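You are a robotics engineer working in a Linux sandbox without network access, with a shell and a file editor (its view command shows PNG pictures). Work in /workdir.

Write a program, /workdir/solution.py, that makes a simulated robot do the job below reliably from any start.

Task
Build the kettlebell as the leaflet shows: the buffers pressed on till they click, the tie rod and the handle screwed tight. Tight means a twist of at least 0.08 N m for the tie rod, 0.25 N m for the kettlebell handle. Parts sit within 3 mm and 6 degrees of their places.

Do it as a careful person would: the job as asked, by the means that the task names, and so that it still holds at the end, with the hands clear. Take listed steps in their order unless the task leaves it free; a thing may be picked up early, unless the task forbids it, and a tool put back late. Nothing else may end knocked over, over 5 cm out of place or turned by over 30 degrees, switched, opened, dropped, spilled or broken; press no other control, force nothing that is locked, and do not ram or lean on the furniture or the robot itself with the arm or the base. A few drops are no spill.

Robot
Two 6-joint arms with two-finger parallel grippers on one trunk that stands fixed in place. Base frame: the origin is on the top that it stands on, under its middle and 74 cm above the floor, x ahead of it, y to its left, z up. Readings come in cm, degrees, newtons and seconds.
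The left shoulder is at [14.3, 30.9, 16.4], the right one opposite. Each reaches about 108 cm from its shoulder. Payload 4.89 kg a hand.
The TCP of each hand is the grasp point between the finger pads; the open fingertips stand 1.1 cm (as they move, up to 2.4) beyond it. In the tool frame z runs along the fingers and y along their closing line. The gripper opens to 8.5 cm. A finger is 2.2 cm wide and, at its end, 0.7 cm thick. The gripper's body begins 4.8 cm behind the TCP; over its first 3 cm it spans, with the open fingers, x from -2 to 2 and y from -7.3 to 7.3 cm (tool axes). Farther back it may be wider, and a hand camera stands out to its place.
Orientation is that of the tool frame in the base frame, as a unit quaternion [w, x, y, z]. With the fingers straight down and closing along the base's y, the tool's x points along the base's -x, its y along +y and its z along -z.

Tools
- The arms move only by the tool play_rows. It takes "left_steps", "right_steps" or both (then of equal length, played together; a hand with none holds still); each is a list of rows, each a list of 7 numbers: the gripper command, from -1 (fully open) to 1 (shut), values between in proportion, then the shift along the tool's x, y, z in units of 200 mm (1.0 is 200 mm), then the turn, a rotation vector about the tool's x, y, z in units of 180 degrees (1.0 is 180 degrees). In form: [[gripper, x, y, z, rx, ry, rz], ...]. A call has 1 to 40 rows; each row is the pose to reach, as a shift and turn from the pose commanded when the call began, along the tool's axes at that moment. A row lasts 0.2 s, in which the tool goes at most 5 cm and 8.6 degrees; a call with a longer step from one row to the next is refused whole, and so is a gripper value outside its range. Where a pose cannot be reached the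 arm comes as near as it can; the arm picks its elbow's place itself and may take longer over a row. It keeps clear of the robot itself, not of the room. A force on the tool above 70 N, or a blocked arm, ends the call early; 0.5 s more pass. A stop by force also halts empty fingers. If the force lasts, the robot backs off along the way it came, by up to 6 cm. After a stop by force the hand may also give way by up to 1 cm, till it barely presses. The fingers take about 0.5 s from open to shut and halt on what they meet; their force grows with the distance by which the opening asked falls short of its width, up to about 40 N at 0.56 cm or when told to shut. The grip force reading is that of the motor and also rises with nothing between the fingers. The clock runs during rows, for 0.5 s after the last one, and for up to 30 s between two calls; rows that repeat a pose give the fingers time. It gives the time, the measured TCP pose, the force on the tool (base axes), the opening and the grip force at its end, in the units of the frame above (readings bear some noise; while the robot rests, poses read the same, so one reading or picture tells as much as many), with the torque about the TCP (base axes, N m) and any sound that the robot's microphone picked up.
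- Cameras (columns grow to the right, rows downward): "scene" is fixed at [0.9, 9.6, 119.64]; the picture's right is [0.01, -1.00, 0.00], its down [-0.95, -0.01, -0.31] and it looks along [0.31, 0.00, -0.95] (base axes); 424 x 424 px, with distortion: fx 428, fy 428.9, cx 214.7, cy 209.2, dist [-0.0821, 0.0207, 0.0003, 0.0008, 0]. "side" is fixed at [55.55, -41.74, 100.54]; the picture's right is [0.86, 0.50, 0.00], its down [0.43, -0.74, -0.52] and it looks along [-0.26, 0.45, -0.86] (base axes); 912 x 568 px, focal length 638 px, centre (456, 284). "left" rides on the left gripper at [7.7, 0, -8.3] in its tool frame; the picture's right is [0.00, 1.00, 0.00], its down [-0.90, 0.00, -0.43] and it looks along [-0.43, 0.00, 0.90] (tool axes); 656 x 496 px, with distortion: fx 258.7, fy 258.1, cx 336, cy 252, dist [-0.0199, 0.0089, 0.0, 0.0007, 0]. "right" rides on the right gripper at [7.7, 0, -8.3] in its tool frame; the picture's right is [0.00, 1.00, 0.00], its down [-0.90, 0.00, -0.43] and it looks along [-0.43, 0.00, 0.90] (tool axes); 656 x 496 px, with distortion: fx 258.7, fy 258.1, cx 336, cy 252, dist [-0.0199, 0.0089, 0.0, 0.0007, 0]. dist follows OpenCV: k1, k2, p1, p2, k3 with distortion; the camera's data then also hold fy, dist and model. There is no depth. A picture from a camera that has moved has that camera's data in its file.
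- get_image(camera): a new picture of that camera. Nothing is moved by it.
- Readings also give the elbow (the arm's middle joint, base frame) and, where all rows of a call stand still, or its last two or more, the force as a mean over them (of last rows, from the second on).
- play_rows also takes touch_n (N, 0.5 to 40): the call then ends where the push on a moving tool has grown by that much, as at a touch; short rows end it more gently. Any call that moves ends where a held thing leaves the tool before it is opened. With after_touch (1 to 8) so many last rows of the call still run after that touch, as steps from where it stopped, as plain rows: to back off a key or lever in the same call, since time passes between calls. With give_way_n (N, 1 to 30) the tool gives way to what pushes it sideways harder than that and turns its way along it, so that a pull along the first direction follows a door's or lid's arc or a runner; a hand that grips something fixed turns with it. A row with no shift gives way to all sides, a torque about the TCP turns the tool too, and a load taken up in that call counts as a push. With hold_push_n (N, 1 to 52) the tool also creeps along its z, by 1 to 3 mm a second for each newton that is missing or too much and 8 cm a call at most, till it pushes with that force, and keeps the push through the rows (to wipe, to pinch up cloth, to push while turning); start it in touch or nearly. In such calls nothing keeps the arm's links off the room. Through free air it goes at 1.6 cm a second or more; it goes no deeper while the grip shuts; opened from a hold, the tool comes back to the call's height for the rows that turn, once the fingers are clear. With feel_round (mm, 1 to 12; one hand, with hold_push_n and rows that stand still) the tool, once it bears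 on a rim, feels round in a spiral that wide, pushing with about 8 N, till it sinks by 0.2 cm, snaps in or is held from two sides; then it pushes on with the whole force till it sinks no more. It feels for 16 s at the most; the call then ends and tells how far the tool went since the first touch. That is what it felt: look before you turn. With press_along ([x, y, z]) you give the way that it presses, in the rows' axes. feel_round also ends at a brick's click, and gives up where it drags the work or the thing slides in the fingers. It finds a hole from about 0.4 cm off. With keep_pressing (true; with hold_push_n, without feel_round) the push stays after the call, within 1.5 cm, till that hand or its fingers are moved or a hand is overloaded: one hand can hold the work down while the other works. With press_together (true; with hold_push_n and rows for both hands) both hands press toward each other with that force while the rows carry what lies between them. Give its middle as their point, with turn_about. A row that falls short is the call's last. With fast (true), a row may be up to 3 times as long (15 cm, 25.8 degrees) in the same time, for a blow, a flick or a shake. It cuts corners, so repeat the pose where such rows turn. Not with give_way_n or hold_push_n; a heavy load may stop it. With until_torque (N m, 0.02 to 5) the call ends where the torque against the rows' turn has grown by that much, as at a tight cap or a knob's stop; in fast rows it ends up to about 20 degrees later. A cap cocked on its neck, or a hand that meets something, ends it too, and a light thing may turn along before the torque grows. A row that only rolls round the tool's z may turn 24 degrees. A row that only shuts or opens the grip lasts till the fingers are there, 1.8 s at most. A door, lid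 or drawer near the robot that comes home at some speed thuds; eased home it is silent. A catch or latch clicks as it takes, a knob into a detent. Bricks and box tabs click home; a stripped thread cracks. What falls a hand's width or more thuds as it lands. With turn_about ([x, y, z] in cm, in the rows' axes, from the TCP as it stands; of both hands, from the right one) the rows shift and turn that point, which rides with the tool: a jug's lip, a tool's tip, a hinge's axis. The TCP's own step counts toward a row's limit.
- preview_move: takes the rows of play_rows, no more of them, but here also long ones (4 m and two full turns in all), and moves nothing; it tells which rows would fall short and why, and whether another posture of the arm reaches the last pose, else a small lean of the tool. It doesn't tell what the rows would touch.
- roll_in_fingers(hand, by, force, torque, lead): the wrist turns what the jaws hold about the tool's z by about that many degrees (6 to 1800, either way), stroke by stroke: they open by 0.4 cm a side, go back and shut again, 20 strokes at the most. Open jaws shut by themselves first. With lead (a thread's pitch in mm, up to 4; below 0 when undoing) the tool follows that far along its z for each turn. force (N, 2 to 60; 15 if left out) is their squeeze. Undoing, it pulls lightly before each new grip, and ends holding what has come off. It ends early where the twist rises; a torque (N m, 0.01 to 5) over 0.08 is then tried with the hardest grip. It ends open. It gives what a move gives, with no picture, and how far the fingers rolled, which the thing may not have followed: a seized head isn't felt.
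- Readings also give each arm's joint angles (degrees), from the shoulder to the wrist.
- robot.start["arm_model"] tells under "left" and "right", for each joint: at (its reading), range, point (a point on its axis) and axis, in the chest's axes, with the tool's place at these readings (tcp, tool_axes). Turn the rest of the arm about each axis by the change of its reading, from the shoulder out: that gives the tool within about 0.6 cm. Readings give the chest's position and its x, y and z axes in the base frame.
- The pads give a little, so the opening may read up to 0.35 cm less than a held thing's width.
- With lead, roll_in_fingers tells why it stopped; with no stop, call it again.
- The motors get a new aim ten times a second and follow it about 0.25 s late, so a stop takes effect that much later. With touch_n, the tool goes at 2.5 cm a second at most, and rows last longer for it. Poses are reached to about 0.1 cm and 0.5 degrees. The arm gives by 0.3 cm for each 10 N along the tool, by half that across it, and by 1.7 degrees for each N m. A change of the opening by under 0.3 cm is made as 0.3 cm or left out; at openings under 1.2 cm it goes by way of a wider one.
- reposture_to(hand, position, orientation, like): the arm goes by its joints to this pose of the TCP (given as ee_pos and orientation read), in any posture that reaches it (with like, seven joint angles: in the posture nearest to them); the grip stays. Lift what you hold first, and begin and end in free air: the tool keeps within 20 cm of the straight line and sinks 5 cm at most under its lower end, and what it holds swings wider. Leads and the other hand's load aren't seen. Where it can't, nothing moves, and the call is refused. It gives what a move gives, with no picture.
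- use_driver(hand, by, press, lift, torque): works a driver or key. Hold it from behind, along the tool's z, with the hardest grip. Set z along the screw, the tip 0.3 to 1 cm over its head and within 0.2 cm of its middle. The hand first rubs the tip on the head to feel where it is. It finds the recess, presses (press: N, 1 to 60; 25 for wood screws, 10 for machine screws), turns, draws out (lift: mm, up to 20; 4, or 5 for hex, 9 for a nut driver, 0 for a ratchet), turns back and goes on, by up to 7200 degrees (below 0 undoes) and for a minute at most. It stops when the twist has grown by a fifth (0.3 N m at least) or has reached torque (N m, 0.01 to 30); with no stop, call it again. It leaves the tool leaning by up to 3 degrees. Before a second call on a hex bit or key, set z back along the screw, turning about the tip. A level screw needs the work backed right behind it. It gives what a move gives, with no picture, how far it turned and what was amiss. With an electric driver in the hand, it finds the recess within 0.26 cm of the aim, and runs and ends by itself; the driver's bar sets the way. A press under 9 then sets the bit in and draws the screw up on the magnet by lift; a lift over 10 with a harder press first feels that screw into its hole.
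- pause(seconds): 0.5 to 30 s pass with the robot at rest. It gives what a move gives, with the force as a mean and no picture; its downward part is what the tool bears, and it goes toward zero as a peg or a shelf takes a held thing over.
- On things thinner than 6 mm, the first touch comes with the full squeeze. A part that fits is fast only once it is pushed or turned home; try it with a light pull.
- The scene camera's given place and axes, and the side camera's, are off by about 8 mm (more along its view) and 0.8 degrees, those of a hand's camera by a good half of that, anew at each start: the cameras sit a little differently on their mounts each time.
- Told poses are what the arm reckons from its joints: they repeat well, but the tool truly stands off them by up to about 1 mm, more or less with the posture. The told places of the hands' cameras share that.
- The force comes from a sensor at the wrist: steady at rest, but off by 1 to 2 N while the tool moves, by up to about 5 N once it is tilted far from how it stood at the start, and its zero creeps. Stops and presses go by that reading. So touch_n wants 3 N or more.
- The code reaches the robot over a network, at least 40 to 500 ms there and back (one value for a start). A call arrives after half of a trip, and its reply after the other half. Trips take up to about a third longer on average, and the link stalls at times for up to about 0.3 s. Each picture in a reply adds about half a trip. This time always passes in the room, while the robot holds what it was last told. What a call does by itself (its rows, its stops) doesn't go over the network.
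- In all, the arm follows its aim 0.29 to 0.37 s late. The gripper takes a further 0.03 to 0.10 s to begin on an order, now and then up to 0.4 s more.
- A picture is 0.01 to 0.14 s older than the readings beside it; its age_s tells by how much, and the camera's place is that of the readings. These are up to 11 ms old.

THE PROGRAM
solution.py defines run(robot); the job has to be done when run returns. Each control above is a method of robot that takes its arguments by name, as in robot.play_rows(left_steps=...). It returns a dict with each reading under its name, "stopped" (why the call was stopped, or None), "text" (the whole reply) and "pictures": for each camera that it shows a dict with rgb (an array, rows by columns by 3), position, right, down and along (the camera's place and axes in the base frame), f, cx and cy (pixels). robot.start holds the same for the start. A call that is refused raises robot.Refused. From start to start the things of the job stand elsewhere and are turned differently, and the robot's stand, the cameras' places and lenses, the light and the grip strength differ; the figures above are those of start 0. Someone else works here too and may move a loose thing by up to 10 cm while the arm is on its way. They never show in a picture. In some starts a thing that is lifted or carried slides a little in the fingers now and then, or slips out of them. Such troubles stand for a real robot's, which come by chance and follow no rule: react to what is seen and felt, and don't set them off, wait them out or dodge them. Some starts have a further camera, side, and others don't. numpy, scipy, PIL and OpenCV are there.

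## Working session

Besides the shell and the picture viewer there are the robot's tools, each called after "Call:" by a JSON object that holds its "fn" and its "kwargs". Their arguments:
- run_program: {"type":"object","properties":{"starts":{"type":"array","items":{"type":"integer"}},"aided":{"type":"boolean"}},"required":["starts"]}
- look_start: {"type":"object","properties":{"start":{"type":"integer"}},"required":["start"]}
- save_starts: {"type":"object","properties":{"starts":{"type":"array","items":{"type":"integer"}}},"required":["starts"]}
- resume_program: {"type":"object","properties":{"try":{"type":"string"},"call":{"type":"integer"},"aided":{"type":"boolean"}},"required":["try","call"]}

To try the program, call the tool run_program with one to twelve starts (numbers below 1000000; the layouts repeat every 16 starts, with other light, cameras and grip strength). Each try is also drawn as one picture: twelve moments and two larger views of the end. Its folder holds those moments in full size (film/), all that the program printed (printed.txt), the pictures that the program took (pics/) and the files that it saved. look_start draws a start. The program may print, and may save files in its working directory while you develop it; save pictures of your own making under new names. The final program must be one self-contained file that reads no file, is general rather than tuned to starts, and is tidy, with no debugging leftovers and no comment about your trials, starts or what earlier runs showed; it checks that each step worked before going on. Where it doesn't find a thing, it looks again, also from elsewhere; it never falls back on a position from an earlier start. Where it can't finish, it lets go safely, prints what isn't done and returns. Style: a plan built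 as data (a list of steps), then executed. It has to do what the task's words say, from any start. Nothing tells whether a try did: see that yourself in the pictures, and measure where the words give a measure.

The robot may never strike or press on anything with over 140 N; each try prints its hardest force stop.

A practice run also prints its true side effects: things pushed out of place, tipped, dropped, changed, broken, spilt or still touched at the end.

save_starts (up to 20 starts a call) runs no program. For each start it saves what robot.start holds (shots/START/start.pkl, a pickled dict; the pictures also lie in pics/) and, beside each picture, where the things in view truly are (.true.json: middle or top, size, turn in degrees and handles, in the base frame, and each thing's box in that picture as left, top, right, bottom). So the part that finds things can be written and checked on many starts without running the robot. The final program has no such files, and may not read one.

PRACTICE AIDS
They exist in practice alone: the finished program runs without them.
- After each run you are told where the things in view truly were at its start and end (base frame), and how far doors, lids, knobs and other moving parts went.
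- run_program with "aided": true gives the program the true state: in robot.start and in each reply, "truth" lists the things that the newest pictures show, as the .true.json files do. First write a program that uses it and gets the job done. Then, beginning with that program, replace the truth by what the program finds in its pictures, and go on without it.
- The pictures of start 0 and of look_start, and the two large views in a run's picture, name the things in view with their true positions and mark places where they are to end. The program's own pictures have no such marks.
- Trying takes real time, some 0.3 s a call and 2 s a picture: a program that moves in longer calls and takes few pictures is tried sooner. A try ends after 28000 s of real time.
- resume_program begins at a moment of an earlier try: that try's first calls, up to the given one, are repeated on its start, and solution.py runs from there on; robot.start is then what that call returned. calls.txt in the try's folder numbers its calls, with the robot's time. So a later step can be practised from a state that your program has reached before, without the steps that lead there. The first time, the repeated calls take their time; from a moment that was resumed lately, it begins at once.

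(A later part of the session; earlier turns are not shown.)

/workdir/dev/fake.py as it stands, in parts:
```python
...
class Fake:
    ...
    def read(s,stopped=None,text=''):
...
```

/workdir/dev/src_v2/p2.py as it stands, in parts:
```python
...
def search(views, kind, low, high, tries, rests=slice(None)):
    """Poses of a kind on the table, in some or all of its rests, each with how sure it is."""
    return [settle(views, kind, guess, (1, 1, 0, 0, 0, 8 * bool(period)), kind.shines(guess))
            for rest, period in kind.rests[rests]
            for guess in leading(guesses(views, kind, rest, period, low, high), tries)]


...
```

View /workdir/runs/032_start69/film.png

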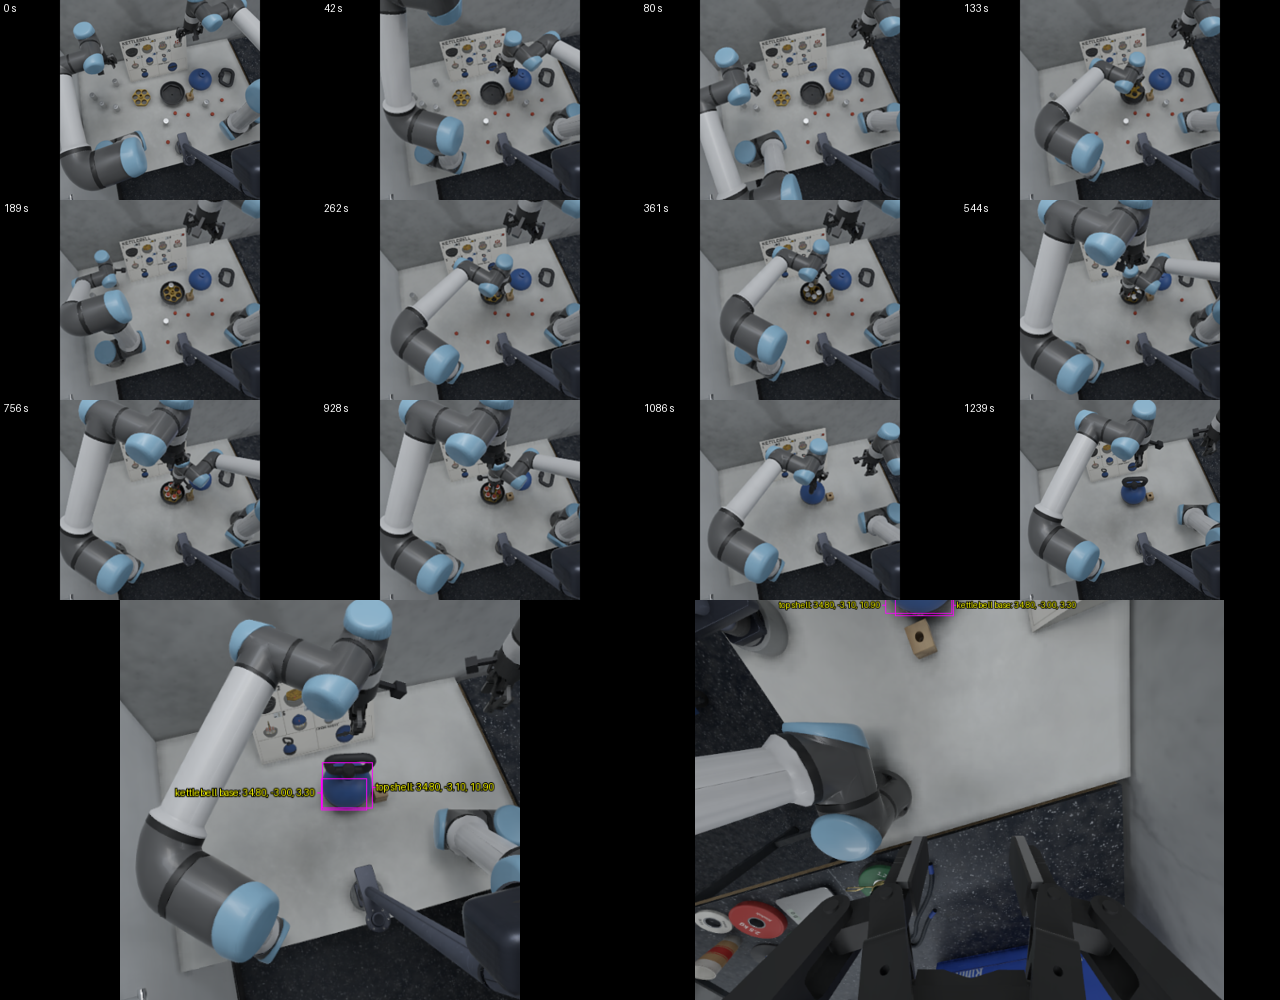

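```bash
cd /workdir && for s in 69 64 61; do echo == $s; python3 - <<E
L=[l.split() for l in open('runs/032_start$s/calls.txt') if l[0].isdigit()]
print(' '.join(f"{l[0]}:{l[3][:2]}{float(l[1])-float(p[1]):.1f}" for p,l in list(zip(L,L[1:]))[-112:]))
E
done; grep -n "===== close_shell" -A200 runs/033_start69/log.txt | grep -v adjust | cut -c1-190 | tail -110
```

```text
== 69
449:pl7.7 450:pl1.8 451:pl1.6 452:pl3.0 453:pr0.1 454:pl1.2 455:ge0.1 456:pl1.2 457:pl5.4 458:ge0.1 459:pl2.2 460:pl2.1 461:pl1.4 462:pl3.4 463:pl3.0 464:pl3.0 465:pr0.1 466:ge0.1 467:ge0.2 468:pl1.5 469:pl5.0 470:pl1.6 471:pl1.7 472:pl1.8 473:pl2.7 474:pl2.9 475:pl3.2 476:pr0.1 477:ge0.1 478:pl1.3 479:pl4.0 480:ge0.1 481:pl2.7 482:ge0.1 483:pl1.5 484:pl2.2 485:pl6.8 486:pl1.8 487:pl1.5 488:pl2.4 489:pl3.1 490:pl3.4 491:pr0.1 492:pl3.8 493:pl1.3 494:pl6.8 495:pl1.4 496:pl1.6 497:pl3.3 498:pl3.4 499:pr0.1 500:pl3.7 501:pl1.6 502:pl6.7 503:pl1.4 504:pl1.6 505:pl3.4 506:pl3.1 507:pr0.1 508:pl3.8 509:pl2.0 510:pl6.8 511:pl1.4 512:pl1.5 513:pl3.4 514:pl3.2 515:pr0.1 516:pl3.7 517:pl1.4 518:pl6.8 519:pl1.3 520:pl1.6 521:pl3.4 522:pl3.1 523:pr0.1 524:pl3.8 525:pl1.4 526:pl6.8 527:pl1.3 528:pl1.6 529:pl3.3 530:pl3.2 531:pr0.1 532:pl3.7 533:pl1.6 534:pl3.0 535:pl1.2 536:pl1.1 537:pl1.2 538:pl1.3 539:pl1.1 540:pl1.2 541:pl1.2 542:pl1.1 543:pl1.2 544:pl1.2 545:pl1.1 546:pl1.2 547:pl2.2 548:pl1.6 549:pl1.5 550:pl3.2 551:pl3.3 552:pr0.1 553:pl3.8 554:pl2.0 555:pl1.0 556:pl1.1 557:pl1.4 558:pl1.6 559:pl1.6 560:pl1.5
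== 64
523:pl1.8 524:pl3.3 525:pl4.3 526:pr0.4 527:pl1.6 528:ge0.4 529:pl1.8 530:pl5.6 531:ge0.5 532:pl1.9 533:pl2.4 534:pl1.7 535:pl2.5 536:pl3.7 537:pl4.7 538:pr0.4 539:ge0.4 540:ge0.6 541:pl2.0 542:pl5.2 543:pl2.0 544:pl1.7 545:pl2.0 546:pl3.6 547:pl3.2 548:pl4.1 549:pl4.1 550:pl4.1 551:pr0.4 552:ge0.4 553:pl1.8 554:pl3.7 555:pl3.9 556:ge0.4 557:pl5.7 558:ge0.4 559:pl2.1 560:pl2.6 561:pl7.0 562:pl2.5 563:pl1.8 564:pl3.0 565:pl3.5 566:pl3.6 567:pr0.4 568:pl4.1 569:pl1.6 570:pl7.1 571:pl2.0 572:pl1.9 573:pl3.5 574:pl3.5 575:pr0.4 576:pl4.0 577:pl1.8 578:pl7.1 579:pl2.1 580:pl1.8 581:pl3.6 582:pl3.4 583:pr0.4 584:pl4.1 585:pl1.6 586:pl7.0 587:pl2.1 588:pl1.9 589:pl3.5 590:pl3.7 591:pr0.4 592:pl4.0 593:pl1.9 594:pl7.0 595:pl2.1 596:pl1.8 597:pl3.6 598:pl3.6 599:pr0.4 600:pl4.1 601:pl1.6 602:pl7.0 603:pl2.1 604:pl1.8 605:pl1.5 606:pr0.4 607:pl4.1 608:pl1.6 609:pl3.3 610:pl1.5 611:pl1.7 612:pl1.4 613:pl1.5 614:pl1.4 615:pl1.4 616:pl1.5 617:pl1.4 618:pl1.4 619:pl1.5 620:pl1.4 621:pl1.5 622:pl2.1 623:pl1.8 624:pl3.6 625:pl3.5 626:pr0.4 627:pl4.0 628:pl1.9 629:pl1.3 630:pl1.4 631:pl2.1 632:pl1.8 633:pl1.9 634:pl1.8
== 61
472:pl2.1 473:pl2.6 474:pr0.1 475:pl1.4 476:ge0.1 477:pl1.3 478:pl5.5 479:ge0.1 480:pl2.2 481:pl2.0 482:pl2.6 483:pl2.6 484:pr0.1 485:ge0.1 486:pl1.7 487:pl4.8 488:ge0.1 489:pl1.4 490:pl3.4 491:pl0.7 492:pl1.6 493:pl2.9 494:pl3.0 495:pl3.0 496:pr0.1 497:pl1.4 498:ge0.1 499:pl1.2 500:pl5.6 501:ge0.1 502:pl1.5 503:pl2.1 504:pl1.4 505:pl5.0 506:pl3.8 507:pr0.1 508:ge0.1 509:ge0.2 510:pl1.6 511:pl5.0 512:pl1.3 513:pl1.4 514:pl1.8 515:pl3.3 516:pl3.2 517:pl3.4 518:pl3.6 519:pr0.1 520:ge0.1 521:pl1.4 522:pl3.0 523:pl3.2 524:ge0.1 525:pl1.5 526:pl2.2 527:pl6.8 528:pl1.4 529:pl1.5 530:pl2.5 531:pl3.2 532:pl3.2 533:pr0.1 534:pl3.8 535:pl1.6 536:pl6.8 537:pl1.9 538:pl1.5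 539:pl3.3 540:pl3.2 541:pr0.1 542:pl3.8 543:pl1.6 544:pl6.8 545:pl1.8 546:pl1.6 547:pl3.2 548:pl3.2 549:pr0.2 550:pl3.7 551:pl1.6 552:pl6.8 553:pl1.4 554:pl1.6 555:pl3.2 556:pl3.2 557:pr0.1 558:pl3.8 559:pl1.4 560:pl6.8 561:pl1.4 562:pl1.6 563:pl3.2 564:pl3.2 565:pr0.1 566:pl3.8 567:pl1.4 568:pl6.8 569:pl1.8 570:pl1.6 571:pl3.3 572:pl3.4 573:pr0.1 574:pl3.8 575:pl2.0 576:pl3.1 577:pl1.1 578:pl1.2 579:pl1.2 580:pl1.4 581:pl1.6 582:pl1.7 583:pl1.6
977-    =  shell<[-0.02  0.02 10.8 ] yaw 179.8 lean 179.9> (0.2s)
978-  #448 t930 R 2r  [34.8  -2.57 20.97] y-1.8 l0.2 w4.41 F[ 0.3  0.1 -4.3] T[-0.01  0.07  0.01]  
979-  #449 t934 R 14r {'touch_n': 10} [34.81 -2.55 16.71] y-1.8 l0.3 w4.41 F[-0.1 -0.2 -4.1] T[ 0.    0.03 -0.01] stopped in row 14 (right hand): the force on the tool changed by as mu 
980-  =  height 0.01 (0.2s)
981-> let_go right [0.  0.  5.9]
982-  #450 t935 R 2r  [34.82 -2.54 16.75] y-1.8 l0.2 w6.04 F[ 0.2 -0.2 -0.4] T[ 0.04  0.04 -0.01]  
983-#451 t937 R 4r  [34.79 -2.55 23.73] y-1.8 l0.2 w6.04 F[ 0.6  0.  -0.6] T[-0.01  0.08  0.  ]  
984-===== start_handle () call 451
985-#452 t940 R 11r  [ 39.91 -41.72  14.26] y-32.7 l6.2 w6.04 F[ 0.9 -0.1 -0.4] T[0.02 0.12 0.04]  
986-> take right handle<[ 41.41 -39.3    2.4 ] yaw -32.6 lean 96.4> rank 165 False
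987-  #454 t941 R 2r  [ 39.91 -41.71  14.25] y-32.7 l6.3 w5.24 F[ 1.2  0.  -0.2] T[0.   0.16 0.04]  
988-  > refind right handle<[ 41.41 -39.3    2.4 ] yaw -32.6 lean 96.4> rank 165
989-    #455 LOOK v89 right
990-    settle [0.09 0.04 0.  ] 0.89
991-    =  handle<[ 41.5  -39.27   2.4 ] yaw -32.7 lean 96.4> (0.1s)
992-  #456 t942 R 2r  [ 39.92 -41.61  14.27] y-32.7 l6.3 w5.24 F[0.7 0.  0.1] T[0.01 0.1  0.03]  
993-  #457 t948 R 7r {'touch_n': 5} [ 40.66 -40.53   3.15] y-32.7 l6.3 w5.24 F[-0.2 -0.2  0.3] T[ 0.01 -0.02  0.01]  
994-  > inspect right handle<[ 41.5  -39.27   2.4 ] yaw -32.7 lean 96.4> rank 165
995-    #458 LOOK v90 right
996-    settle [0.01 0.05 0.  ] 0.54
997-  #459 t950 R 2r  [ 40.64 -40.57   3.15] y-32.7 l6.3 w3.08 F[-0.5 -0.8  0. ] T[ 0.15 -0.05  0.02]  
998-  #460 t952 R 6r  [ 39.96 -41.54  14.22] y-32.7 l6.8 w3.08 F[-0.2 -0.2 -5.4] T[ 0.21 -0.15 -0.01]  
999-> hand_over right
1000-  #461 t953 L 2r  [33.98 10.41 59.82] y-76.2 l0.5 w5.04 F[ 0.2 -0.1 -0.4] T[0.   0.05 0.  ]  
1001-  #462 t956 R 10r  [ 38.29 -34.81  14.38] y-108.8 l25.8 w3.08 F[ 0.8 -0.2 -6.4] T[ 0.06 -0.13  0.09]  
1002-  #463 t960 R 11r  [ 38.06 -29.69  15.65] y-179.9 l45.4 w3.08 F[-0.2 -0.4 -7.5] T[ 0.09 -0.05  0.04]  
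1003-  #464 t964 L 16r  [ 37.83 -15.25  28.18] y-179.9 l44.6 w5.04 F[1.  0.9 2.1] T[ 0.05  0.12 -0.11]  
1004-  #466 LOOK v91 right
1005-  #467 LOOK v92 left
1006-  > measure_grip right [v91, v92]
1013-    =  handle<[-0.01  1.51  0.83] yaw -179.9 lean 89.3> (0.3s)
1014-  #468 t965 L 2r  [ 38.06 -15.48  28.33] y-179.9 l45.0 w5.04 F[1.1 1.3 0.6] T[-0.13  0.14 -0.12]  
1015-  #469 t970 L 6r {'touch_n': 5} [ 38.04 -22.5   21.37] y-179.9 l45.0 w5.04 F[0.6 1.6 1. ] T[-0.13  0.08 -0.06]  
1016-  #470 t972 L 2r  [ 38.04 -22.49  21.44] y-180.0 l45.4 w2.56 F[0.2 1.7 2.7] T[-0.19  0.18 -0.15]  
1017-  #471 t974 R 2r  [ 38.05 -29.63  15.66] y179.9 l45.1 w4.96 F[ 0.4 -0.7 -1.3] T[0.2  0.02 0.11]  
1018-  #472 t975 R 5r  [ 37.97 -36.58  22.69] y179.9 l45.1 w4.96 F[ 0.5  0.2 -1.3] T[0.14 0.03 0.11]  
1019-  = left  (1.1s)
1020-#473 t978 R 8r  [ 32.65 -49.65  33.79] y-172.3 l0.1 w4.96 F[ 0.  -0.1  0. ] T[0.01 0.   0.  ]  
1021-#474 t981 L 11r  [ 37.82 -14.92  29.02] y-114.7 l25.1 w2.56 F[ 0.5  0.6 -4.5] T[ 0.04  0.09 -0.04]  
1022-#475 t984 L 12r  [34.78 -2.52 30.28] y-36.2 l0.3 w2.56 F[ 0.  -0.1 -5. ] T[0.01 0.01 0.01]  
1023-#477 LOOK v93 left
1024-> refind_base v93
1026-  =  <[34.75 -2.54  0.  ] yaw -1.7 lean 0.0> (0.0s)
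1027-#478 t986 L 2r  [34.79 -2.52 30.29] y-36.2 l0.3 w2.56 F[ 0.  -0.3 -5.3] T[ 0.04 -0.01  0.  ]  
1028-> watch right [34.75 -2.54 21.  ] 53.86
1029-  #479 t990 R 16r  [ 27.39 -11.42  33.82] y-61.3 l40.2 w4.96 F[ 1.3  0.  -1.5] T[ 0.1  -0.03  0.03]  
1030-  #480 LOOK v94 right
1031-  #481 t992 R 9r  [ 32.07 -16.28  31.14] y-101.0 l39.9 w4.96 F[ 0.8  0.3 -1.8] T[0.14 0.03 0.1 ]  
1032-  #482 LOOK v95 right
1033-  = [v94, v95]  (0.2s)
1035-> measure_grip left [v94, v95] [ 0.02  0.02 -0.01]
1042-  =  handle<[ 0.08 -0.1  10.64] yaw -179.9 lean 179.4> (0.3s)
1043-#483 t994 L 2r  [34.71 -2.51 28.35] y-36.2 l0.5 w2.56 F[ 0.6 -0.3 -5.2] T[0.04 0.1  0.01]  
1044-#484 t996 L 9r {'touch_n': 5} [34.8  -2.55 26.96] y-36.3 l0.6 w2.56 F[ 3.1 -1.7 -5.1] T[-0.02 -0.04  0.01] stopped in row 8 (left hand): the force on the tool changed by as much 
1045-#485 t1003 L 30r {'hold_push_n': 5} [34.79 -2.56 26.9 ] y149.1 l0.4 w2.56 F[ 4.3  2.7 -0.2] T[-0.22 -0.22  0.05]  
1046-> let_go left [ 0.    0.   15.75] -29.11
1047-  #486 t1005 L 2r  [34.8  -2.55 26.9 ] y149.1 l0.4 w5.0 F[-0.2  0.7 -0.3] T[-0.12 -0.01  0.  ]  
1048-#487 t1007 L 4r  [34.75 -2.55 33.8 ] y149.1 l0.4 w5.0 F[ 0.3  0.2 -0.4] T[-0.05  0.05 -0.01]  
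1049-===== tighten_handle () call 487
1050-#488 t1009 R 7r  [ 30.2  -28.63  33.91] y-94.9 l0.4 w4.96 F[ 0.2 -0.2 -0.3] T[ 0.03  0.02 -0.02]  
1051-#489 t1012 L 12r  [34.75 -2.55 33.64] y-117.1 l0.4 w5.0 F[ 0.3  0.1 -0.2] T[-0.02  0.05  0.  ]  
1052-#490 t1016 L 12r  [34.75 -2.54 33.64] y-31.0 l0.2 w5.0 F[0.3 0.8 0.1] T[-0.12  0.06  0.  ]  
1053-#492 t1019 L 5r {'touch_n': 8} [34.76 -2.55 26.64] y-31.1 l0.2 w5.0 F[ 0.3 -0.1  0.1] T[0.01 0.05 0.01]  
1054-#493 t1021 L 2r  [34.77 -2.53 26.57] y-31.1 l0.2 w2.56 F[1.3 1.2 0.3] T[0.   0.11 0.01]  
1055-#494 t1028 L 30r {'until_torque': 0.25} [34.84 -2.56 26.5 ] y154.2 l0.2 w2.56 F[ 2.2 -1.2 -0.3] T[-0.07 -0.28  0.05]  
1056-#495 t1029 L 2r  [34.74 -2.56 26.49] y154.1 l0.2 w5.0 F[ 0.4  0.  -0.1] T[0.   0.07 0.01]  
1057-#496 t1031 L 4r  [34.72 -2.51 33.51] y154.1 l0.2 w5.0 F[-0.2  0.2 -0.1] T[-0.03  0.   -0.01]  
1058-#497 t1034 L 12r  [34.73 -2.53 33.58] y-114.8 l0.4 w5.0 F[ 0.6  0.4 -0.5] T[-0.07  0.1   0.  ]  
1059-#498 t1037 L 13r  [34.71 -2.54 33.56] y-25.9 l0.1 w5.0 F[-0.1  0.  -0.1] T[-0.01  0.    0.  ]  
1060-#500 t1041 L 5r {'touch_n': 8} [34.72 -2.52 26.62] y-25.9 l0.1 w5.0 F[-0.8  0.1 -0.4] T[-0.03 -0.09  0.  ]  
1061-#501 t1043 L 2r  [34.73 -2.49 26.65] y-25.9 l0.1 w2.56 F[-0.8  0.8  2.9] T[-0.03 -0.08 -0.01]  
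1062-#502 t1049 L 30r {'until_torque': 0.25} [34.9  -2.56 26.6 ] y159.3 l0.2 w2.56 F[ 3.2 -1.   3. ] T[-0.03  0.12  0.05]  
1063-#503 t1051 L 2r  [34.77 -2.56 26.48] y159.3 l0.2 w5.0 F[0.4 0.2 0. ] T[-0.04  0.07  0.  ]  
1064-#504 t1052 L 4r  [34.77 -2.52 33.51] y159.3 l0.2 w5.0 F[-0.1  0.3 -0.5] T[-0.04  0.01  0.  ]  
1065-#505 t1056 L 12r  [34.78 -2.5  33.57] y-105.2 l0.1 w5.0 F[-0.2  0.1 -0.2] T[-0.02 -0.02 -0.01]  
1066-#506 t1059 L 12r  [34.78 -2.51 33.57] y-20.6 l0.2 w5.0 F[-0.5  0.2 -0.2] T[-0.03 -0.05 -0.01]  
1067-#508 t1063 L 5r {'touch_n': 8} [34.77 -2.55 26.62] y-20.7 l0.2 w5.0 F[-0.8  0.6  1. ] T[-0.11 -0.1   0.01]  
1068-#509 t1064 L 2r  [34.76 -2.54 26.64] y-20.7 l0.2 w2.56 F[-0.6  1.1  1.4] T[-0.15 -0.07  0.01]  
1069-#510 t1071 L 30r {'until_torque': 0.25} [34.83 -2.57 26.58] y164.3 l0.1 w2.56 F[ 3.7 -0.5 -0.3] T[0.01 0.06 0.04]  
1070-#511 t1072 L 2r  [34.76 -2.54 26.58] y164.3 l0.1 w5.0 F[-0.3  0.1 -0.6] T[-0.03 -0.04  0.01]  
1071-#512 t1074 L 4r  [34.74 -2.52 33.58] y164.3 l0.1 w5.0 F[ 0.8  0.  -0.4] T[0.   0.13 0.  ]  
1072-#513 t1077 L 12r  [34.75 -2.52 33.57] y-100.2 l0.3 w5.0 F[ 0.   0.8 -0.5] T[-0.12  0.01  0.  ]  
1073-#514 t1080 L 12r  [34.76 -2.53 33.62] y-15.9 l0.2 w5.0 F[0.4 0.3 0.2] T[-0.05  0.06  0.  ]  
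1074-#516 t1084 L 5r {'touch_n': 8} [34.77 -2.6  26.65] y-15.9 l0.2 w5.0 F[0.1 0.  0.5] T[-0.01  0.03  0.01]  
1075-#517 t1086 L 2r  [34.78 -2.57 26.68] y-15.9 l0.3 w2.56 F[0.  2.5 1.3] T[-0.04 -0.07  0.02]  
1076-#518 t1093 L 30r {'until_torque': 0.25} [34.84 -2.54 26.61] y169.4 l0.2 w2.56 F[2.8 0.3 0.5] T[-0.07 -0.06  0.06]  
1077-#519 t1095 L 2r  [34.75 -2.53 26.62] y169.4 l0.2 w5.0 F[-0.2  0.3  0.5] T[-0.04  0.    0.  ]  
1078-#520 t1096 L 4r  [34.74 -2.51 33.6 ] y169.4 l0.2 w5.0 F[-0.2 -0.1 -0.9] T[ 0.   -0.01  0.  ]  
1079-#521 t1100 L 12r  [34.75 -2.51 33.57] y-96.6 l0.1 w5.0 F[ 0.9  0.2 -0.4] T[-0.04  0.15  0.  ]  
1080-#522 t1103 L 12r  [34.75 -2.51 33.63] y-10.4 l0.2 w5.0 F[ 0.  -0.2 -0.2] T[0.02 0.02 0.  ]  
1081-#524 t1106 L 5r {'touch_n': 8} [34.76 -2.53 26.66] y-10.4 l0.2 w5.0 F[0.1 0.9 1.2] T[-0.14  0.03  0.01]  
1082-#525 t1108 L 2r  [34.76 -2.54 26.68] y-10.4 l0.1 w2.56 F[0.1 0.4 2. ] T[-0.1   0.03  0.  ]  
1083-#526 t1115 L 30r {'until_torque': 0.25} [34.83 -2.54 26.59] y174.4 l0.1 w2.56 F[3.2 0.8 0.4] T[-0.04 -0.03  0.04]  
1084-#527 t1116 L 2r  [34.75 -2.52 26.6 ] y174.3 l0.1 w5.0 F[0.4 0.4 0.6] T[-0.06  0.07  0.01]  
1085-#528 t1118 L 4r  [34.72 -2.5  33.58] y174.3 l0.1 w5.0 F[-0.4  0.1 -0.3] T[-0.03 -0.05  0.  ]  
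1086-#529 t1121 L 12r  [34.71 -2.51 33.63] y-89.8 l0.1 w5.0 F[ 0.2 -0.6 -0.2] T[0.08 0.03 0.  ]  
1087-#530 t1124 L 12r  [34.74 -2.52 33.63] y-5.7 l0.1 w5.0 F[ 0.7  0.9 -0.5] T[-0.14  0.11  0.  ]  
1088-#532 t1128 L 5r {'touch_n': 8} [34.76 -2.52 26.66] y-5.7 l0.1 w5.0 F[0.7 0.5 0. ] T[-0.1   0.11  0.01]  
1089-#533 t1130 L 2r  [34.75 -2.53 26.69] y-5.7 l0.1 w2.56 F[0.5 0.2 1.1] T[-0.12  0.08  0.  ]  
1090-#534 t1133 L 30r {'until_torque': 0.25} [34.81 -2.48 26.64] y-60.3 l0.1 w2.56 F[ 1.5  1.1 -0.1] T[-0.05  0.   -0.26] stopped in row 10 (left hand): the torque grew by the amount asked; 
1091-#535 t1134 L 2r  [34.82 -2.47 26.66] y-62.3 l0.1 w2.56 F[0.  0.7 0.8] T[-0.1   0.    0.32]  
1092-#536 t1135 L 2r  [34.82 -2.47 26.66] y-65.3 l0.1 w2.56 F[ 0.6  0.2 -0.4] T[-0.08  0.1   0.37]  
1093-#537 t1136 L 2r  [34.82 -2.47 26.66] y-68.0 l0.2 w2.56 F[0.5 0.2 1.3] T[-0.04  0.05  0.35]  
1094-#538 t1137 L 2r  [34.82 -2.47 26.66] y-71.0 l0.1 w2.56 F[ 0.3 -0.2 -0.2] T[ 0.07 -0.19  0.43]  
1095-#539 t1138 L 2r  [34.83 -2.47 26.66] y-74.2 l0.3 w2.56 F[0.2 0.2 0.2] T[-0.07 -0.03  0.46]  
1096-#540 t1140 L 2r  [34.83 -2.47 26.66] y-74.6 l0.3 w5.0 F[0.4 0.5 0. ] T[-0.09  0.06  0.  ]  
1097-#541 t1142 L 4r  [34.8  -2.48 33.7 ] y-74.6 l0.2 w5.0 F[ 1.2  0.5 -1.9] T[-0.09  0.19  0.  ]  
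1098-===== withdraw () call 541
1099-#542 t1143 L 4r  [34.79 -2.48 45.7 ] y-74.6 l0.2 w5.0 F[0.3 0.7 0. ] T[-0.11  0.06 -0.01]  
1100-#543 t1145 R 4r  [ 30.1  -28.62  45.99] y-94.9 l0.9 w4.96 F[ 0.3 -0.4  0.2] T[ 0.05  0.06 -0.02]  
```

```bash
cd /workdir && ls runs | sed 's/_.*//' | uniq -c | tr '\n' ' '; echo; grep -lE "force on the tool (rose|was|went|is|above)|above 70|over 70" runs/*/log.txt | head -20; grep -hoE "stopped in row [0-9]+ \((left|right) hand\): .{0,45}" runs/*/log.txt | sed -E 's/stopped in row [0-9]+ \((left|right) hand\): //' | sed -E 's/[0-9]+/N/g' | sort | uniq -c | sort -rn | head -20
for s in 69 64 61; do echo == $s; python3 - <<E
L=[l.split() for l in open('runs/032_start$s/calls.txt') if l[0].isdigit()]
print(' '.join(f"{l[0]}:{l[3][:2]}{float(l[1])-float(p[1]):.1f}" for p,l in list(zip(L,L[1:]))[-135:-108]))
E
done; ls dev
```

```text
      1 002       1 003       1 004       1 005       1 006       1 007       1 008       1 009       1 010       1 011       1 012       1 013       1 014       8 015       8 016       1 017       1 018       4 019       1 020       1 021       4 022       1 023       1 024       8 025       8 026       8 027       9 028       1 029       1 030      12 031      12 032       4 033 
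    818 the force on the tool changed by as muc 
    416 the force on the tool changed by as much 
    259 the force on the tool changed by as mu 
     78 it sank and bears again, or is held from two 
     49 it sank and bears again, or is held fro 
     29 the torque grew by the amount asked; th 
     26 it sank and bears again, or is held from 
     15 the torque grew by the amount asked; t 
     12 the held thing left the tool; the commanded p
     12 the held thing left the tool; the comman 
     12 the held thing left the tool; the comma ['hea
     11 the force on the tool passed its limit at N 
     10 the held thing left the tool; the comman ['he
     10 the force on the tool passed its limit at N
     10 the force on the tool passed its limit a 
      8 the held thing left the tool; the comma 
      5 the torque grew by the amount asked; the 
      2 the force on the tool passed its limit  
      2 it sank and bears again, or is held fro ['hea
      1 the held thing left the tool; the comm ['hear
== 69
426:ro62.2 427:ro60.2 428:ro33.0 429:pl1.3 430:pl1.6 431:pl2.7 432:pr0.1 433:pl1.4 434:ge0.1 435:pl1.2 436:pl5.4 437:ge0.1 438:pl2.1 439:pl2.0 440:pl1.2 441:pl2.2 442:pr0.1 443:ge0.1 444:pl1.8 445:pl4.8 446:ge0.2 447:pl1.3 448:pl2.1 449:pl7.7 450:pl1.8 451:pl1.6 452:pl3.0
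== 64
500:ro61.1 501:ro59.3 502:ro32.7 503:pl1.6 504:pl1.8 505:pl2.8 506:pr0.5 507:pl1.6 508:ge0.4 509:pl1.8 510:pl5.6 511:ge0.4 512:pl2.5 513:pl2.3 514:pl2.7 515:pr0.4 516:ge0.4 517:pl2.0 518:pl5.1 519:ge0.4 520:pl1.9 521:pl3.6 522:pl1.7 523:pl1.8 524:pl3.3 525:pl4.3 526:pr0.4
== 61
449:ge0.1 450:pl1.7 451:pl2.0 452:pl1.6 453:pr0.1 454:ge0.1 455:pl1.7 456:pl2.7 457:ge0.1 458:pl1.4 459:pl4.5 460:pl1.4 461:pl1.6 462:pl2.5 463:pl2.2 464:pr0.1 465:pl1.4 466:pl3.8 467:ro62.3 468:ro60.5 469:ro32.6 470:pl1.4 471:pl1.6 472:pl2.1 473:pl2.6 474:pr0.1 475:pl1.4
_e.py
_res.py
a.png
b.png
b1.py
c.png
c1.py
dig.py
e1.py
e10.py
e2.py
e3.py
e4.py
e5.py
e6.py
e7.py
e8.py
e9.py
ed.py
f1.txt
f2.txt
f3.txt
fake.py
g1.py
g2.py
h1.py
hands.png
hook.py
kin_check.py
lay.py
lay0.pkl
lay1.pkl
lay10.pkl
lay11.pkl
lay12.pkl
lay13.pkl
lay14.pkl
lay15.pkl
lay2.pkl
lay3.pkl
lay4.pkl
lay5.pkl
lay6.pkl
lay7.pkl
lay8.pkl
lay9.pkl
leaf0.png
lib0.py
m1.py
m10.py
m2.py
m3.py
m4.py
m5.py
m6.py
m7.py
m8.py
m9.py
m9l.npy
m9r.npy
mounts.pkl
o1.txt
o2.txt
off.py
out.png
resume.py
rnd.py
rnd2.py
s1.py
scenes.png
sheet.py
sides.png
src_v1
src_v2
sup.py
t1.py
t10.py
t11.py
t12.py
t13.py
t14.py
t15.py
t2.py
t3.py
t4.py
t5.py
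t6.py
t7.py
t8.py
t9.py
u1.py
u10.py
u11.py
u12.py
u2.py
u3.py
u4.py
u5.py
u6.py
u7.py
u8.py
u9.py
v1.py
v2.py
v3.py
v4.py
v5.py
v6.py
v7.py
v8.py
v9.py
view.py
vis0.py
w1.py
w2.py
w3.py
w4.py
w5.py
w6.py
w7.py
w8.png
w8.py
w9.py
x_cfg.py
x_drop.py
x_shell.py
```

```bash
cd /workdir && python3 - <<'E'
import glob,re
for f in sorted(glob.glob('runs/0[23][0-9]_*/log.txt')):
    t=open(f).read()
    if '===== tighten_handle' not in t or '===== survey' not in t: continue
    part=t.split('===== tighten_handle')[1].split('=====')[0].splitlines()
    out=[];on=False
    for l in part:
        m=re.search(r'w([\d.]+) F.*T\[(.*?)\]',l)
        if not m: continue
        tz=float(m.group(2).split()[2])
        if 'torque grew' in l: on=True;out.append('|')
        if on and float(m.group(1))>3: on=False
        if on: out.append(f'{tz:.2f}')
    print(f[5:16],' '.join(out))
E
```

```text
022_start6/ 
025_start24 
025_start26 | -0.33 0.28 0.33 0.40 0.43
025_start27 | -0.30 0.35 0.37 0.40 0.44 0.48
025_start28 | -0.32 0.29 0.33 0.39 0.44
025_start29 | -0.31 0.32 0.32 0.39 0.20 0.48
025_start31 | -0.10 0.34 0.37 0.42 0.46
026_start17 | -0.26 0.38 0.43 0.46
026_start18 | -0.23 0.25 0.31 0.36 0.33 0.47
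026_start21 | -0.24 0.30 0.34 0.41 0.44
026_start22 | -0.32 0.38 0.42 0.47
026_start23 | -0.27 0.37 0.36 0.40 0.44 0.49
026_start24 | -0.27 0.30 0.33 0.31 0.38 0.43 0.42 0.43 0.47
026_start25 | -0.27 0.42 0.38 0.48
026_start30 | -0.24 0.36 0.02 0.44 0.49
027_start33 | -0.27 0.36 0.39 0.42 0.45
027_start34 | -0.32 0.33 0.32 0.37 0.36 0.46
027_start35 | -0.24 0.31 0.36 0.35 0.37 0.45
027_start36 | -0.28 0.27 0.38 0.39 0.41 0.48
027_start37 | -0.28 0.30 0.31 0.37 0.37 0.42 0.41 0.52
027_start38 | -0.30 0.36 0.40 0.45
027_start39 | -0.29 0.36 0.35 0.40 0.42 0.48
028_start32 | -0.32 0.31 0.32 0.38 0.40
028_start40 | -0.32 0.40 0.42 0.44 0.49
028_start41 | -0.30 0.37 0.39 0.43 0.47
028_start42 | -0.26 0.28 0.31 0.27 0.35 0.42
028_start43 | -0.23 0.26 0.33 0.36 0.39 0.42 0.47
028_start44 | -0.22 0.35 0.37 0.21 0.29 0.46
028_start45 | -0.29 0.38 0.40 0.44 0.44 0.49
028_start46 | -0.26 0.35 0.33 0.39 0.45
028_start47 | -0.26 0.36 0.16 0.44 0.46
031_start48 | -0.27 0.34 0.38 0.41 0.43 0.48
031_start49 | -0.37 0.35 0.38 0.44
031_start50 | -0.30 0.35 0.36 0.40 0.46
031_start51 | -0.28 0.37 0.37 0.38 0.47
031_start52 | -0.25 0.47
031_start53 | -0.32 0.36 0.38 0.41 -0.25 0.63
031_start54 | -0.25 0.33 0.35 0.40 0.44 0.42 0.53
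031_start55 | -0.08 0.36 0.26 0.35 0.42 0.46
031_start56 | -0.25 0.37 0.41 0.42 0.47
031_start57 | -0.32 0.28 0.32 0.38 0.25 0.46
031_start58 | -0.24 0.38 0.42 0.43 0.46
031_start59 | -0.29 0.36 0.41 0.46
033_start61 | -0.30 0.34 0.37 0.41 0.44
033_start62 | -0.24 0.38 0.40 0.42 0.48
033_start64 | -0.29 0.32 0.30 0.38 0.43
033_start69 | -0.26 0.32 0.37 0.35 0.43 0.46
```

```bash
cd /workdir && grep -hE -B4 -A3 "passed its limit" runs/028*/log.txt runs/029*/log.txt runs/030*/log.txt | grep -v adjust | cut -c1-230; cat dev/x_shell.py; cat > solution.py <<'E'
def run(robot):
    print("\n".join(l[:400] for l in robot.start["text"].splitlines() if not any(w in l for w in ("joint", "elbow", "chest"))))
E
```

```text
  #502 t1120 R 2r  [29.02  9.93 20.96] y-19.0 l0.1 w4.4 F[-0.1 -1.  -4.2] T[ 0.12  0.03 -0.02]  
  #503 t1124 R 14r {'touch_n': 10} [28.93  9.9  16.8 ] y-19.0 l0.4 w4.4 F[-0.8 -1.5 -2.7] T[ 0.15 -0.02  0.01] stopped in row 14 (right hand): the force on the tool changed by as mu 
  =  height 0.06 (0.1s)
> let_go right [0.  0.  5.9]
  #504 t1124 R 2r  [28.89  9.82 16.78] y-19.0 l0.8 w6.04 F[-0.2 -0.3  0.4] T[ 0.03  0.02 -0.03] stopped in row 1 (right hand): the force on the tool passed its limit  
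#505 t1126 R 4r  [28.9   9.82 23.8 ] y-19.1 l0.5 w6.04 F[ 0.2 -0.9 -0.1] T[ 0.11  0.07 -0.04]  
===== start_handle () call 505
#506 t1129 R 11r  [24.79 -4.2  59.9 ] y-26.6 l0.1 w6.0 F[-0.2 -0.7 -0.6] T[ 0.07  0.02 -0.04]  
--
    =  shell<[ 0.06  0.   10.79] yaw 179.8 lean 179.8> (0.1s)
  #477 t913 R 2r  [37.41 -3.2  20.92] y-2.4 l0.1 w4.41 F[-1.3  0.  -5.1] T[-0.01 -0.2   0.03]  
  #478 t916 R 14r {'touch_n': 10} [37.37 -3.28 17.13] y-2.4 l0.3 w4.41 F[-4.7 -0.8  4. ] T[-0.29 -0.11  0.03] stopped in row 13 (right hand): the force on the tool passed its limit 
  #479 t931 R 2r {'hold_push_n': 14, 'feel_round': 4} [37.41 -3.42 16.9 ] y-6.3 l2.2 w4.41 F[-1.1  0.4 -3.1] T[ 0.01 -0.18  0.02] stopped in row 2 (right hand): it sank and bears again, or is held fro 
     TEXT right joints allow a turn about the tool's z of: [130.0, -210.0] | the right tool went since the first touch: [0.04, -0.17, -0.21] | head pan, tilt: [-11.1, 68.8] | stops so far: 1, the hardest at 83 N | stopped in row 2
  =  height 0.22 (0.2s)
--
    =  shell<[ 0.02 -0.01 10.79] yaw 179.9 lean 179.9> (0.1s)
  #16 t914 R 2r  [37.33 -3.12 20.92] y-2.2 l0.3 w4.41 F[-0.2  0.1 -4.8] T[-0.01 -0.04  0.02]  
  #17 t916 R 14r {'touch_n': 10} [37.3  -3.14 17.28] y-2.2 l0.2 w4.41 F[-3.1 -1.4 -3.1] T[ 0.   -0.14  0.  ] stopped in row 12 (right hand): the force on the tool changed by as mu 
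  #18 t926 R 2r {'hold_push_n': 14, 'feel_round': 4} [37.23 -3.08 16.93] y-2.9 l0.3 w4.41 F[-1.2 -6.7 -3.7] T[-0.37 -0.11  0.06] stopped in row 2 (right hand): the force on the tool passed its limit  
     TEXT right joints allow a turn about the tool's z of: [130.0, -210.0] | the right tool went since the first touch: [0.03, 0.09, -0.28] | head pan, tilt: [-11.1, 68.8] | stops so far: 1, the hardest at 87 N | stopped in row 2 
  =  height 0.24 (0.2s)
#19 t928 R 2r  [37.23 -3.08 16.92] y-2.9 l0.2 w5.97 F[-1.2 -0.2 -0.8] T[ 0.03 -0.16  0.01]  
#20 t929 R 2r  [37.27 -2.92 17.01] y-3.0 l0.9 w5.97 F[-1.1 -0.4 -0.7] T[ 0.06 -0.16  0.01]  

def _shell_test(self):
    arms = self.arms
    hand, seat = self.bring(SHELL, MANNERS[SHELL].seat * Z, range(0, 360, 30))
    entry = seat.raised(4.2)
    arms.move(hand, self.tool_for(hand, entry), step=2, touch_n=8)
    rng = np.random.default_rng(1)
    spikes = []
    play = arms.play
    def spy(*a, **k):
        r = play(*a, **k); spikes.extend(re.findall(r"limit at (\d+)", r or "")); return r
    arms.play = spy
    top = Pose(9.85 * Z)
    def at(s, h, tilt, bias=0):
        return self.tool_for(hand, s.raised(h) @ top @ Pose((0, 0, 0), about(0, tilt)) @ top.inverse())
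    for name in ("A", "B", "C"):
        out = []
        for k in range(14):
            del spikes[:]
            s = seat.shifted(np.r_[rng.normal(0, 0.05, 2), 0])
            self.measure_grip(hand, [self.look(hand)])
            arms.line(hand, at(s, 3.2, 0), free=False)
            note = ""
            if arms.line(hand, at(s, 1.4, 0), step=0.4, touch_n=6, free=False):
                self.feel_round(hand, 8); note += "r"
                arms.line(hand, at(s, 1.4, 0), free=False)
            if name == "A":
                arms.line(hand, at(s, -0.8, 0), step=0.4, touch_n=10, free=False)
            else:
                T = 1.5 if name == "B" else 2.5
                arms.line(hand, at(s, 1.4, T), free=False)
                path = [at(s, 0.75, T), at(s, 0.7, T / 2), at(s, 0.6, 0), at(s, 0.4, -0.6), at(s, 0.1, -0.3), at(s, -0.3, 0), at(s, -0.8, 0)]
                arms.play(hand, path + path[-1:], free=False, touch_n=10)
            h = self.height(hand, seat)
            if h > 0.3:
                self.feel_round(hand, 14); note += f"f{self.height(hand, seat):.2f}"
            out.append(f"{h:.2f}{note}" + ("!" + "/".join(spikes) if spikes else ""))
            arms.line(hand, arms.aim[hand].raised(1.5), step=0.5, free=False)
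            arms.line(hand, self.tool_for(hand, entry), step=1, free=False)
            arms.reset_aim(hand)
            if k % 5 == 4:
                arms.move(hand, self.tool_for(hand, seat.raised(13.8)))
                arms.move(hand, self.tool_for(hand, seat.raised(13.8)).shifted(9 * np.cross(arms.aim[hand].R[:, 1], Z)))
                self.refind_base(self.on_assembly(self.look(hand)))
                seat = upright(self.base.p + 5.9 * Z, seat.yaw); entry = seat.raised(4.2)
                arms.move(hand, self.tool_for(hand, seat.raised(13.8))); arms.move(hand, self.tool_for(hand, entry), step=2)
        print(name, " ".join(out))
PLAN = [("t", _shell_test)]
```

Call:
{"fn": "resume_program", "kwargs": {"try": "032_start69", "call": 449}}

```text
start 69: the program ran to its end; ended at 1001 s after 0 calls; force stops 1, the hardest at 116 N; side effects: kb shell is still touched; picture: runs/034_start69/film.png
truly, at the start (base frame, cm): kettlebell base middle [34.8, -2.5, 3.3], turned -2.0 degrees; weight carrier middle [38.3, 18.0, 2.8], turned 16.0 degrees; steel weight middle [52.5, 32.8, 3.8], turned 100.0 degrees; steel weight middle [17.5, 6.4, 3.8], turned 102.0 degrees; steel weight middle [46.2, 49.1, 3.8], turned -21.0 degrees; steel weight middle [38.9, 43.7, 3.8], turned 102.0 degrees; steel weight middle [34.3, 35.2, 3.8], turned 171.0 degrees; steel weight middle [23.0, -22.0, 3.8], turned -112.0 degrees; top shell middle [41.5, -25.0, 5.0], turned -90.0 degrees; rubber buffer middle [15.6, 26.3, 0.6], turned 89.0 degrees; rubber buffer middle [5.5, 8.2, 0.6], turned 7.0 degrees; rubber buffer middle [22.4, -1.2, 0.6], turned 103.0 degrees; rubber buffer middle [15.6, -25.0, 0.6], turned -134.0 degrees; rubber buffer middle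 [19.2, -9.2, 0.6], turned 112.0 degrees; rubber buffer middle [23.4, -34.7, 0.6], turned -79.0 degrees; tie rod middle [30.5, -13.5, 8.2], turned -90.0 degrees
truly, at the end (base frame, cm): kettlebell base middle [34.9, -2.5, 3.3], turned -1.0 degrees; weight carrier middle [34.9, -2.5, 5.2], turned 0.0 degrees; steel weight middle [37.0, 1.0, 6.2], turned -18.0 degrees; steel weight middle [32.9, 1.1, 6.2], turned -162.0 degrees; steel weight middle [36.9, -6.1, 6.2], turned -63.0 degrees; steel weight middle [32.9, -6.0, 6.2], turned 73.0 degrees; steel weight middle [30.8, -2.5, 6.2], turned 54.0 degrees; steel weight middle [39.0, -2.5, 6.2], turned -20.0 degrees; top shell middle [34.9, -2.6, 10.9], turned -91.0 degrees; rubber buffer middle [32.9, 1.1, 9.9], turned 105.0 degrees; rubber buffer middle [36.9, -6.1, 9.9], turned 20.0 degrees; rubber buffer middle [32.9, -6.0, 9.9], turned 42.0 degrees; rubber buffer middle [37.0, 1.0, 9.9], turned 178.0 degrees; rubber buffer middle [39.0, -2.5, 9.9], turned -172.0 degrees; rubber buffer middle [30.8, -2.5, 9.9], turned -68.0 degrees; tie rod middle [34.9, -2.5, 9.2], turned -106.0 degrees
t: 1000.7
left_ee_pos: [24.83, 4.17, 59.93]
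left_orientation: [-0.002, 0.965, -0.261, 0.0]
left_force: [-0.2, 0.6, 0.0]
left_mean force: [-0.31, 0.38, -0.55]
left_torque: [-0.08, -0.01, 0.0]
left_width: 0.0
left_grip_force: 27.6
right_ee_pos: [34.76, -2.59, 16.76]
right_orientation: [0.002, 0.013, 1.0, 0.0]
right_force: [-0.8, 6.2, -6.5]
right_mean force: [1.05, -4.22, -0.41]
right_torque: [0.24, 0.03, 0.02]
right_width: 4.41
right_grip_force: 34.9
the right tool went since the first touch: [-0.02, -0.17, -0.1]
stops so far: 1, the hardest at 116 N
stopped in row 2 (right hand): the force on the tool passed its limit at 116 N (the readings are from after the stop); the commanded pose is now the measured one
```

Call:
{"fn": "resume_program", "kwargs": {"try": "032_start61", "call": 491}}

```text
start 61: the program ran to its end; ended at 1016 s after 0 calls; force stops 1, the hardest at 85 N; side effects: none; picture: runs/035_start61/film.png
truly, at the start (base frame, cm): kettlebell base middle [31.1, 3.6, 3.3], turned 89.0 degrees; weight carrier middle [40.0, 21.1, 2.8], turned 86.0 degrees; steel weight middle [42.9, 32.6, 3.8], turned 114.0 degrees; steel weight middle [52.6, 44.7, 3.8], turned -104.0 degrees; steel weight middle [35.4, 39.2, 3.8], turned -33.0 degrees; steel weight middle [28.0, 17.7, 3.8], turned -145.0 degrees; steel weight middle [25.9, 39.0, 3.8], turned 96.0 degrees; steel weight middle [16.3, 16.7, 3.8], turned 134.0 degrees; top shell middle [41.5, -25.0, 5.0], turned -90.0 degrees; rubber buffer middle [29.2, 31.5, 0.6], turned -7.0 degrees; rubber buffer middle [17.4, 6.6, 0.6], turned -90.0 degrees; rubber buffer middle [6.4, -16.3, 0.6], turned -156.0 degrees; rubber buffer middle [23.2, -8.2, 0.6], turned -101.0 degrees; rubber buffer middle [22.8, -15.0, 0.6],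 turned -25.0 degrees; rubber buffer middle [44.3, 1.7, 0.6], turned -155.0 degrees; tie rod middle [30.5, -13.5, 8.2], turned -90.0 degrees
truly, at the end (base frame, cm): kettlebell base middle [31.0, 3.5, 3.3], turned 90.0 degrees; weight carrier middle [31.0, 3.5, 5.2], turned 90.0 degrees; steel weight middle [27.5, 5.5, 6.2], turned 143.0 degrees; steel weight middle [34.6, 1.4, 6.2], turned -165.0 degrees; steel weight middle [27.5, 1.5, 6.2], turned 160.0 degrees; steel weight middle [34.5, 5.5, 6.2], turned -144.0 degrees; steel weight middle [31.0, -0.6, 6.2], turned 96.0 degrees; steel weight middle [31.0, 7.6, 6.2], turned -165.0 degrees; top shell middle [31.0, 3.5, 10.9], turned -28.0 degrees; rubber buffer middle [34.5, 5.5, 9.9], turned -67.0 degrees; rubber buffer middle [31.0, 7.6, 9.9], turned -44.0 degrees; rubber buffer middle [34.6, 1.4, 9.9], turned 52.0 degrees; rubber buffer middle [27.5, 5.5, 9.9], turned -54.0 degrees; rubber buffer middle [27.5, 1.5, 9.9], turned 40.0 degrees; rubber buffer middle [31.0, -0.6, 9.9], turned 173.0 degrees; tie rod middle [31.0, 3.5, 9.2], turned -75.0 degrees
t: 1016.2
left_ee_pos: [43.6, 28.55, 40.06]
left_orientation: [-0.002, -0.075, 0.997, 0.001]
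left_force: [0.4, -0.5, 0.4]
left_mean force: [0.07, -0.65, 0.43]
left_torque: [0.05, 0.03, 0.01]
left_width: 4.0
left_grip_force: 0.0
right_ee_pos: [30.99, 3.58, 16.77]
right_orientation: [-0.001, 0.717, 0.697, 0.003]
right_force: [-0.2, -0.5, 0.2]
right_mean force: [-3.83, -4.3, 8.91]
right_torque: [0.06, -0.03, 0.0]
right_width: 6.03
right_grip_force: 1.1
stops so far: 1, the hardest at 85 N
stopped in row 1 (right hand): the force on the tool passed its limit at 85 N (the readings are from after the stop); the commanded pose is now the measured one
```

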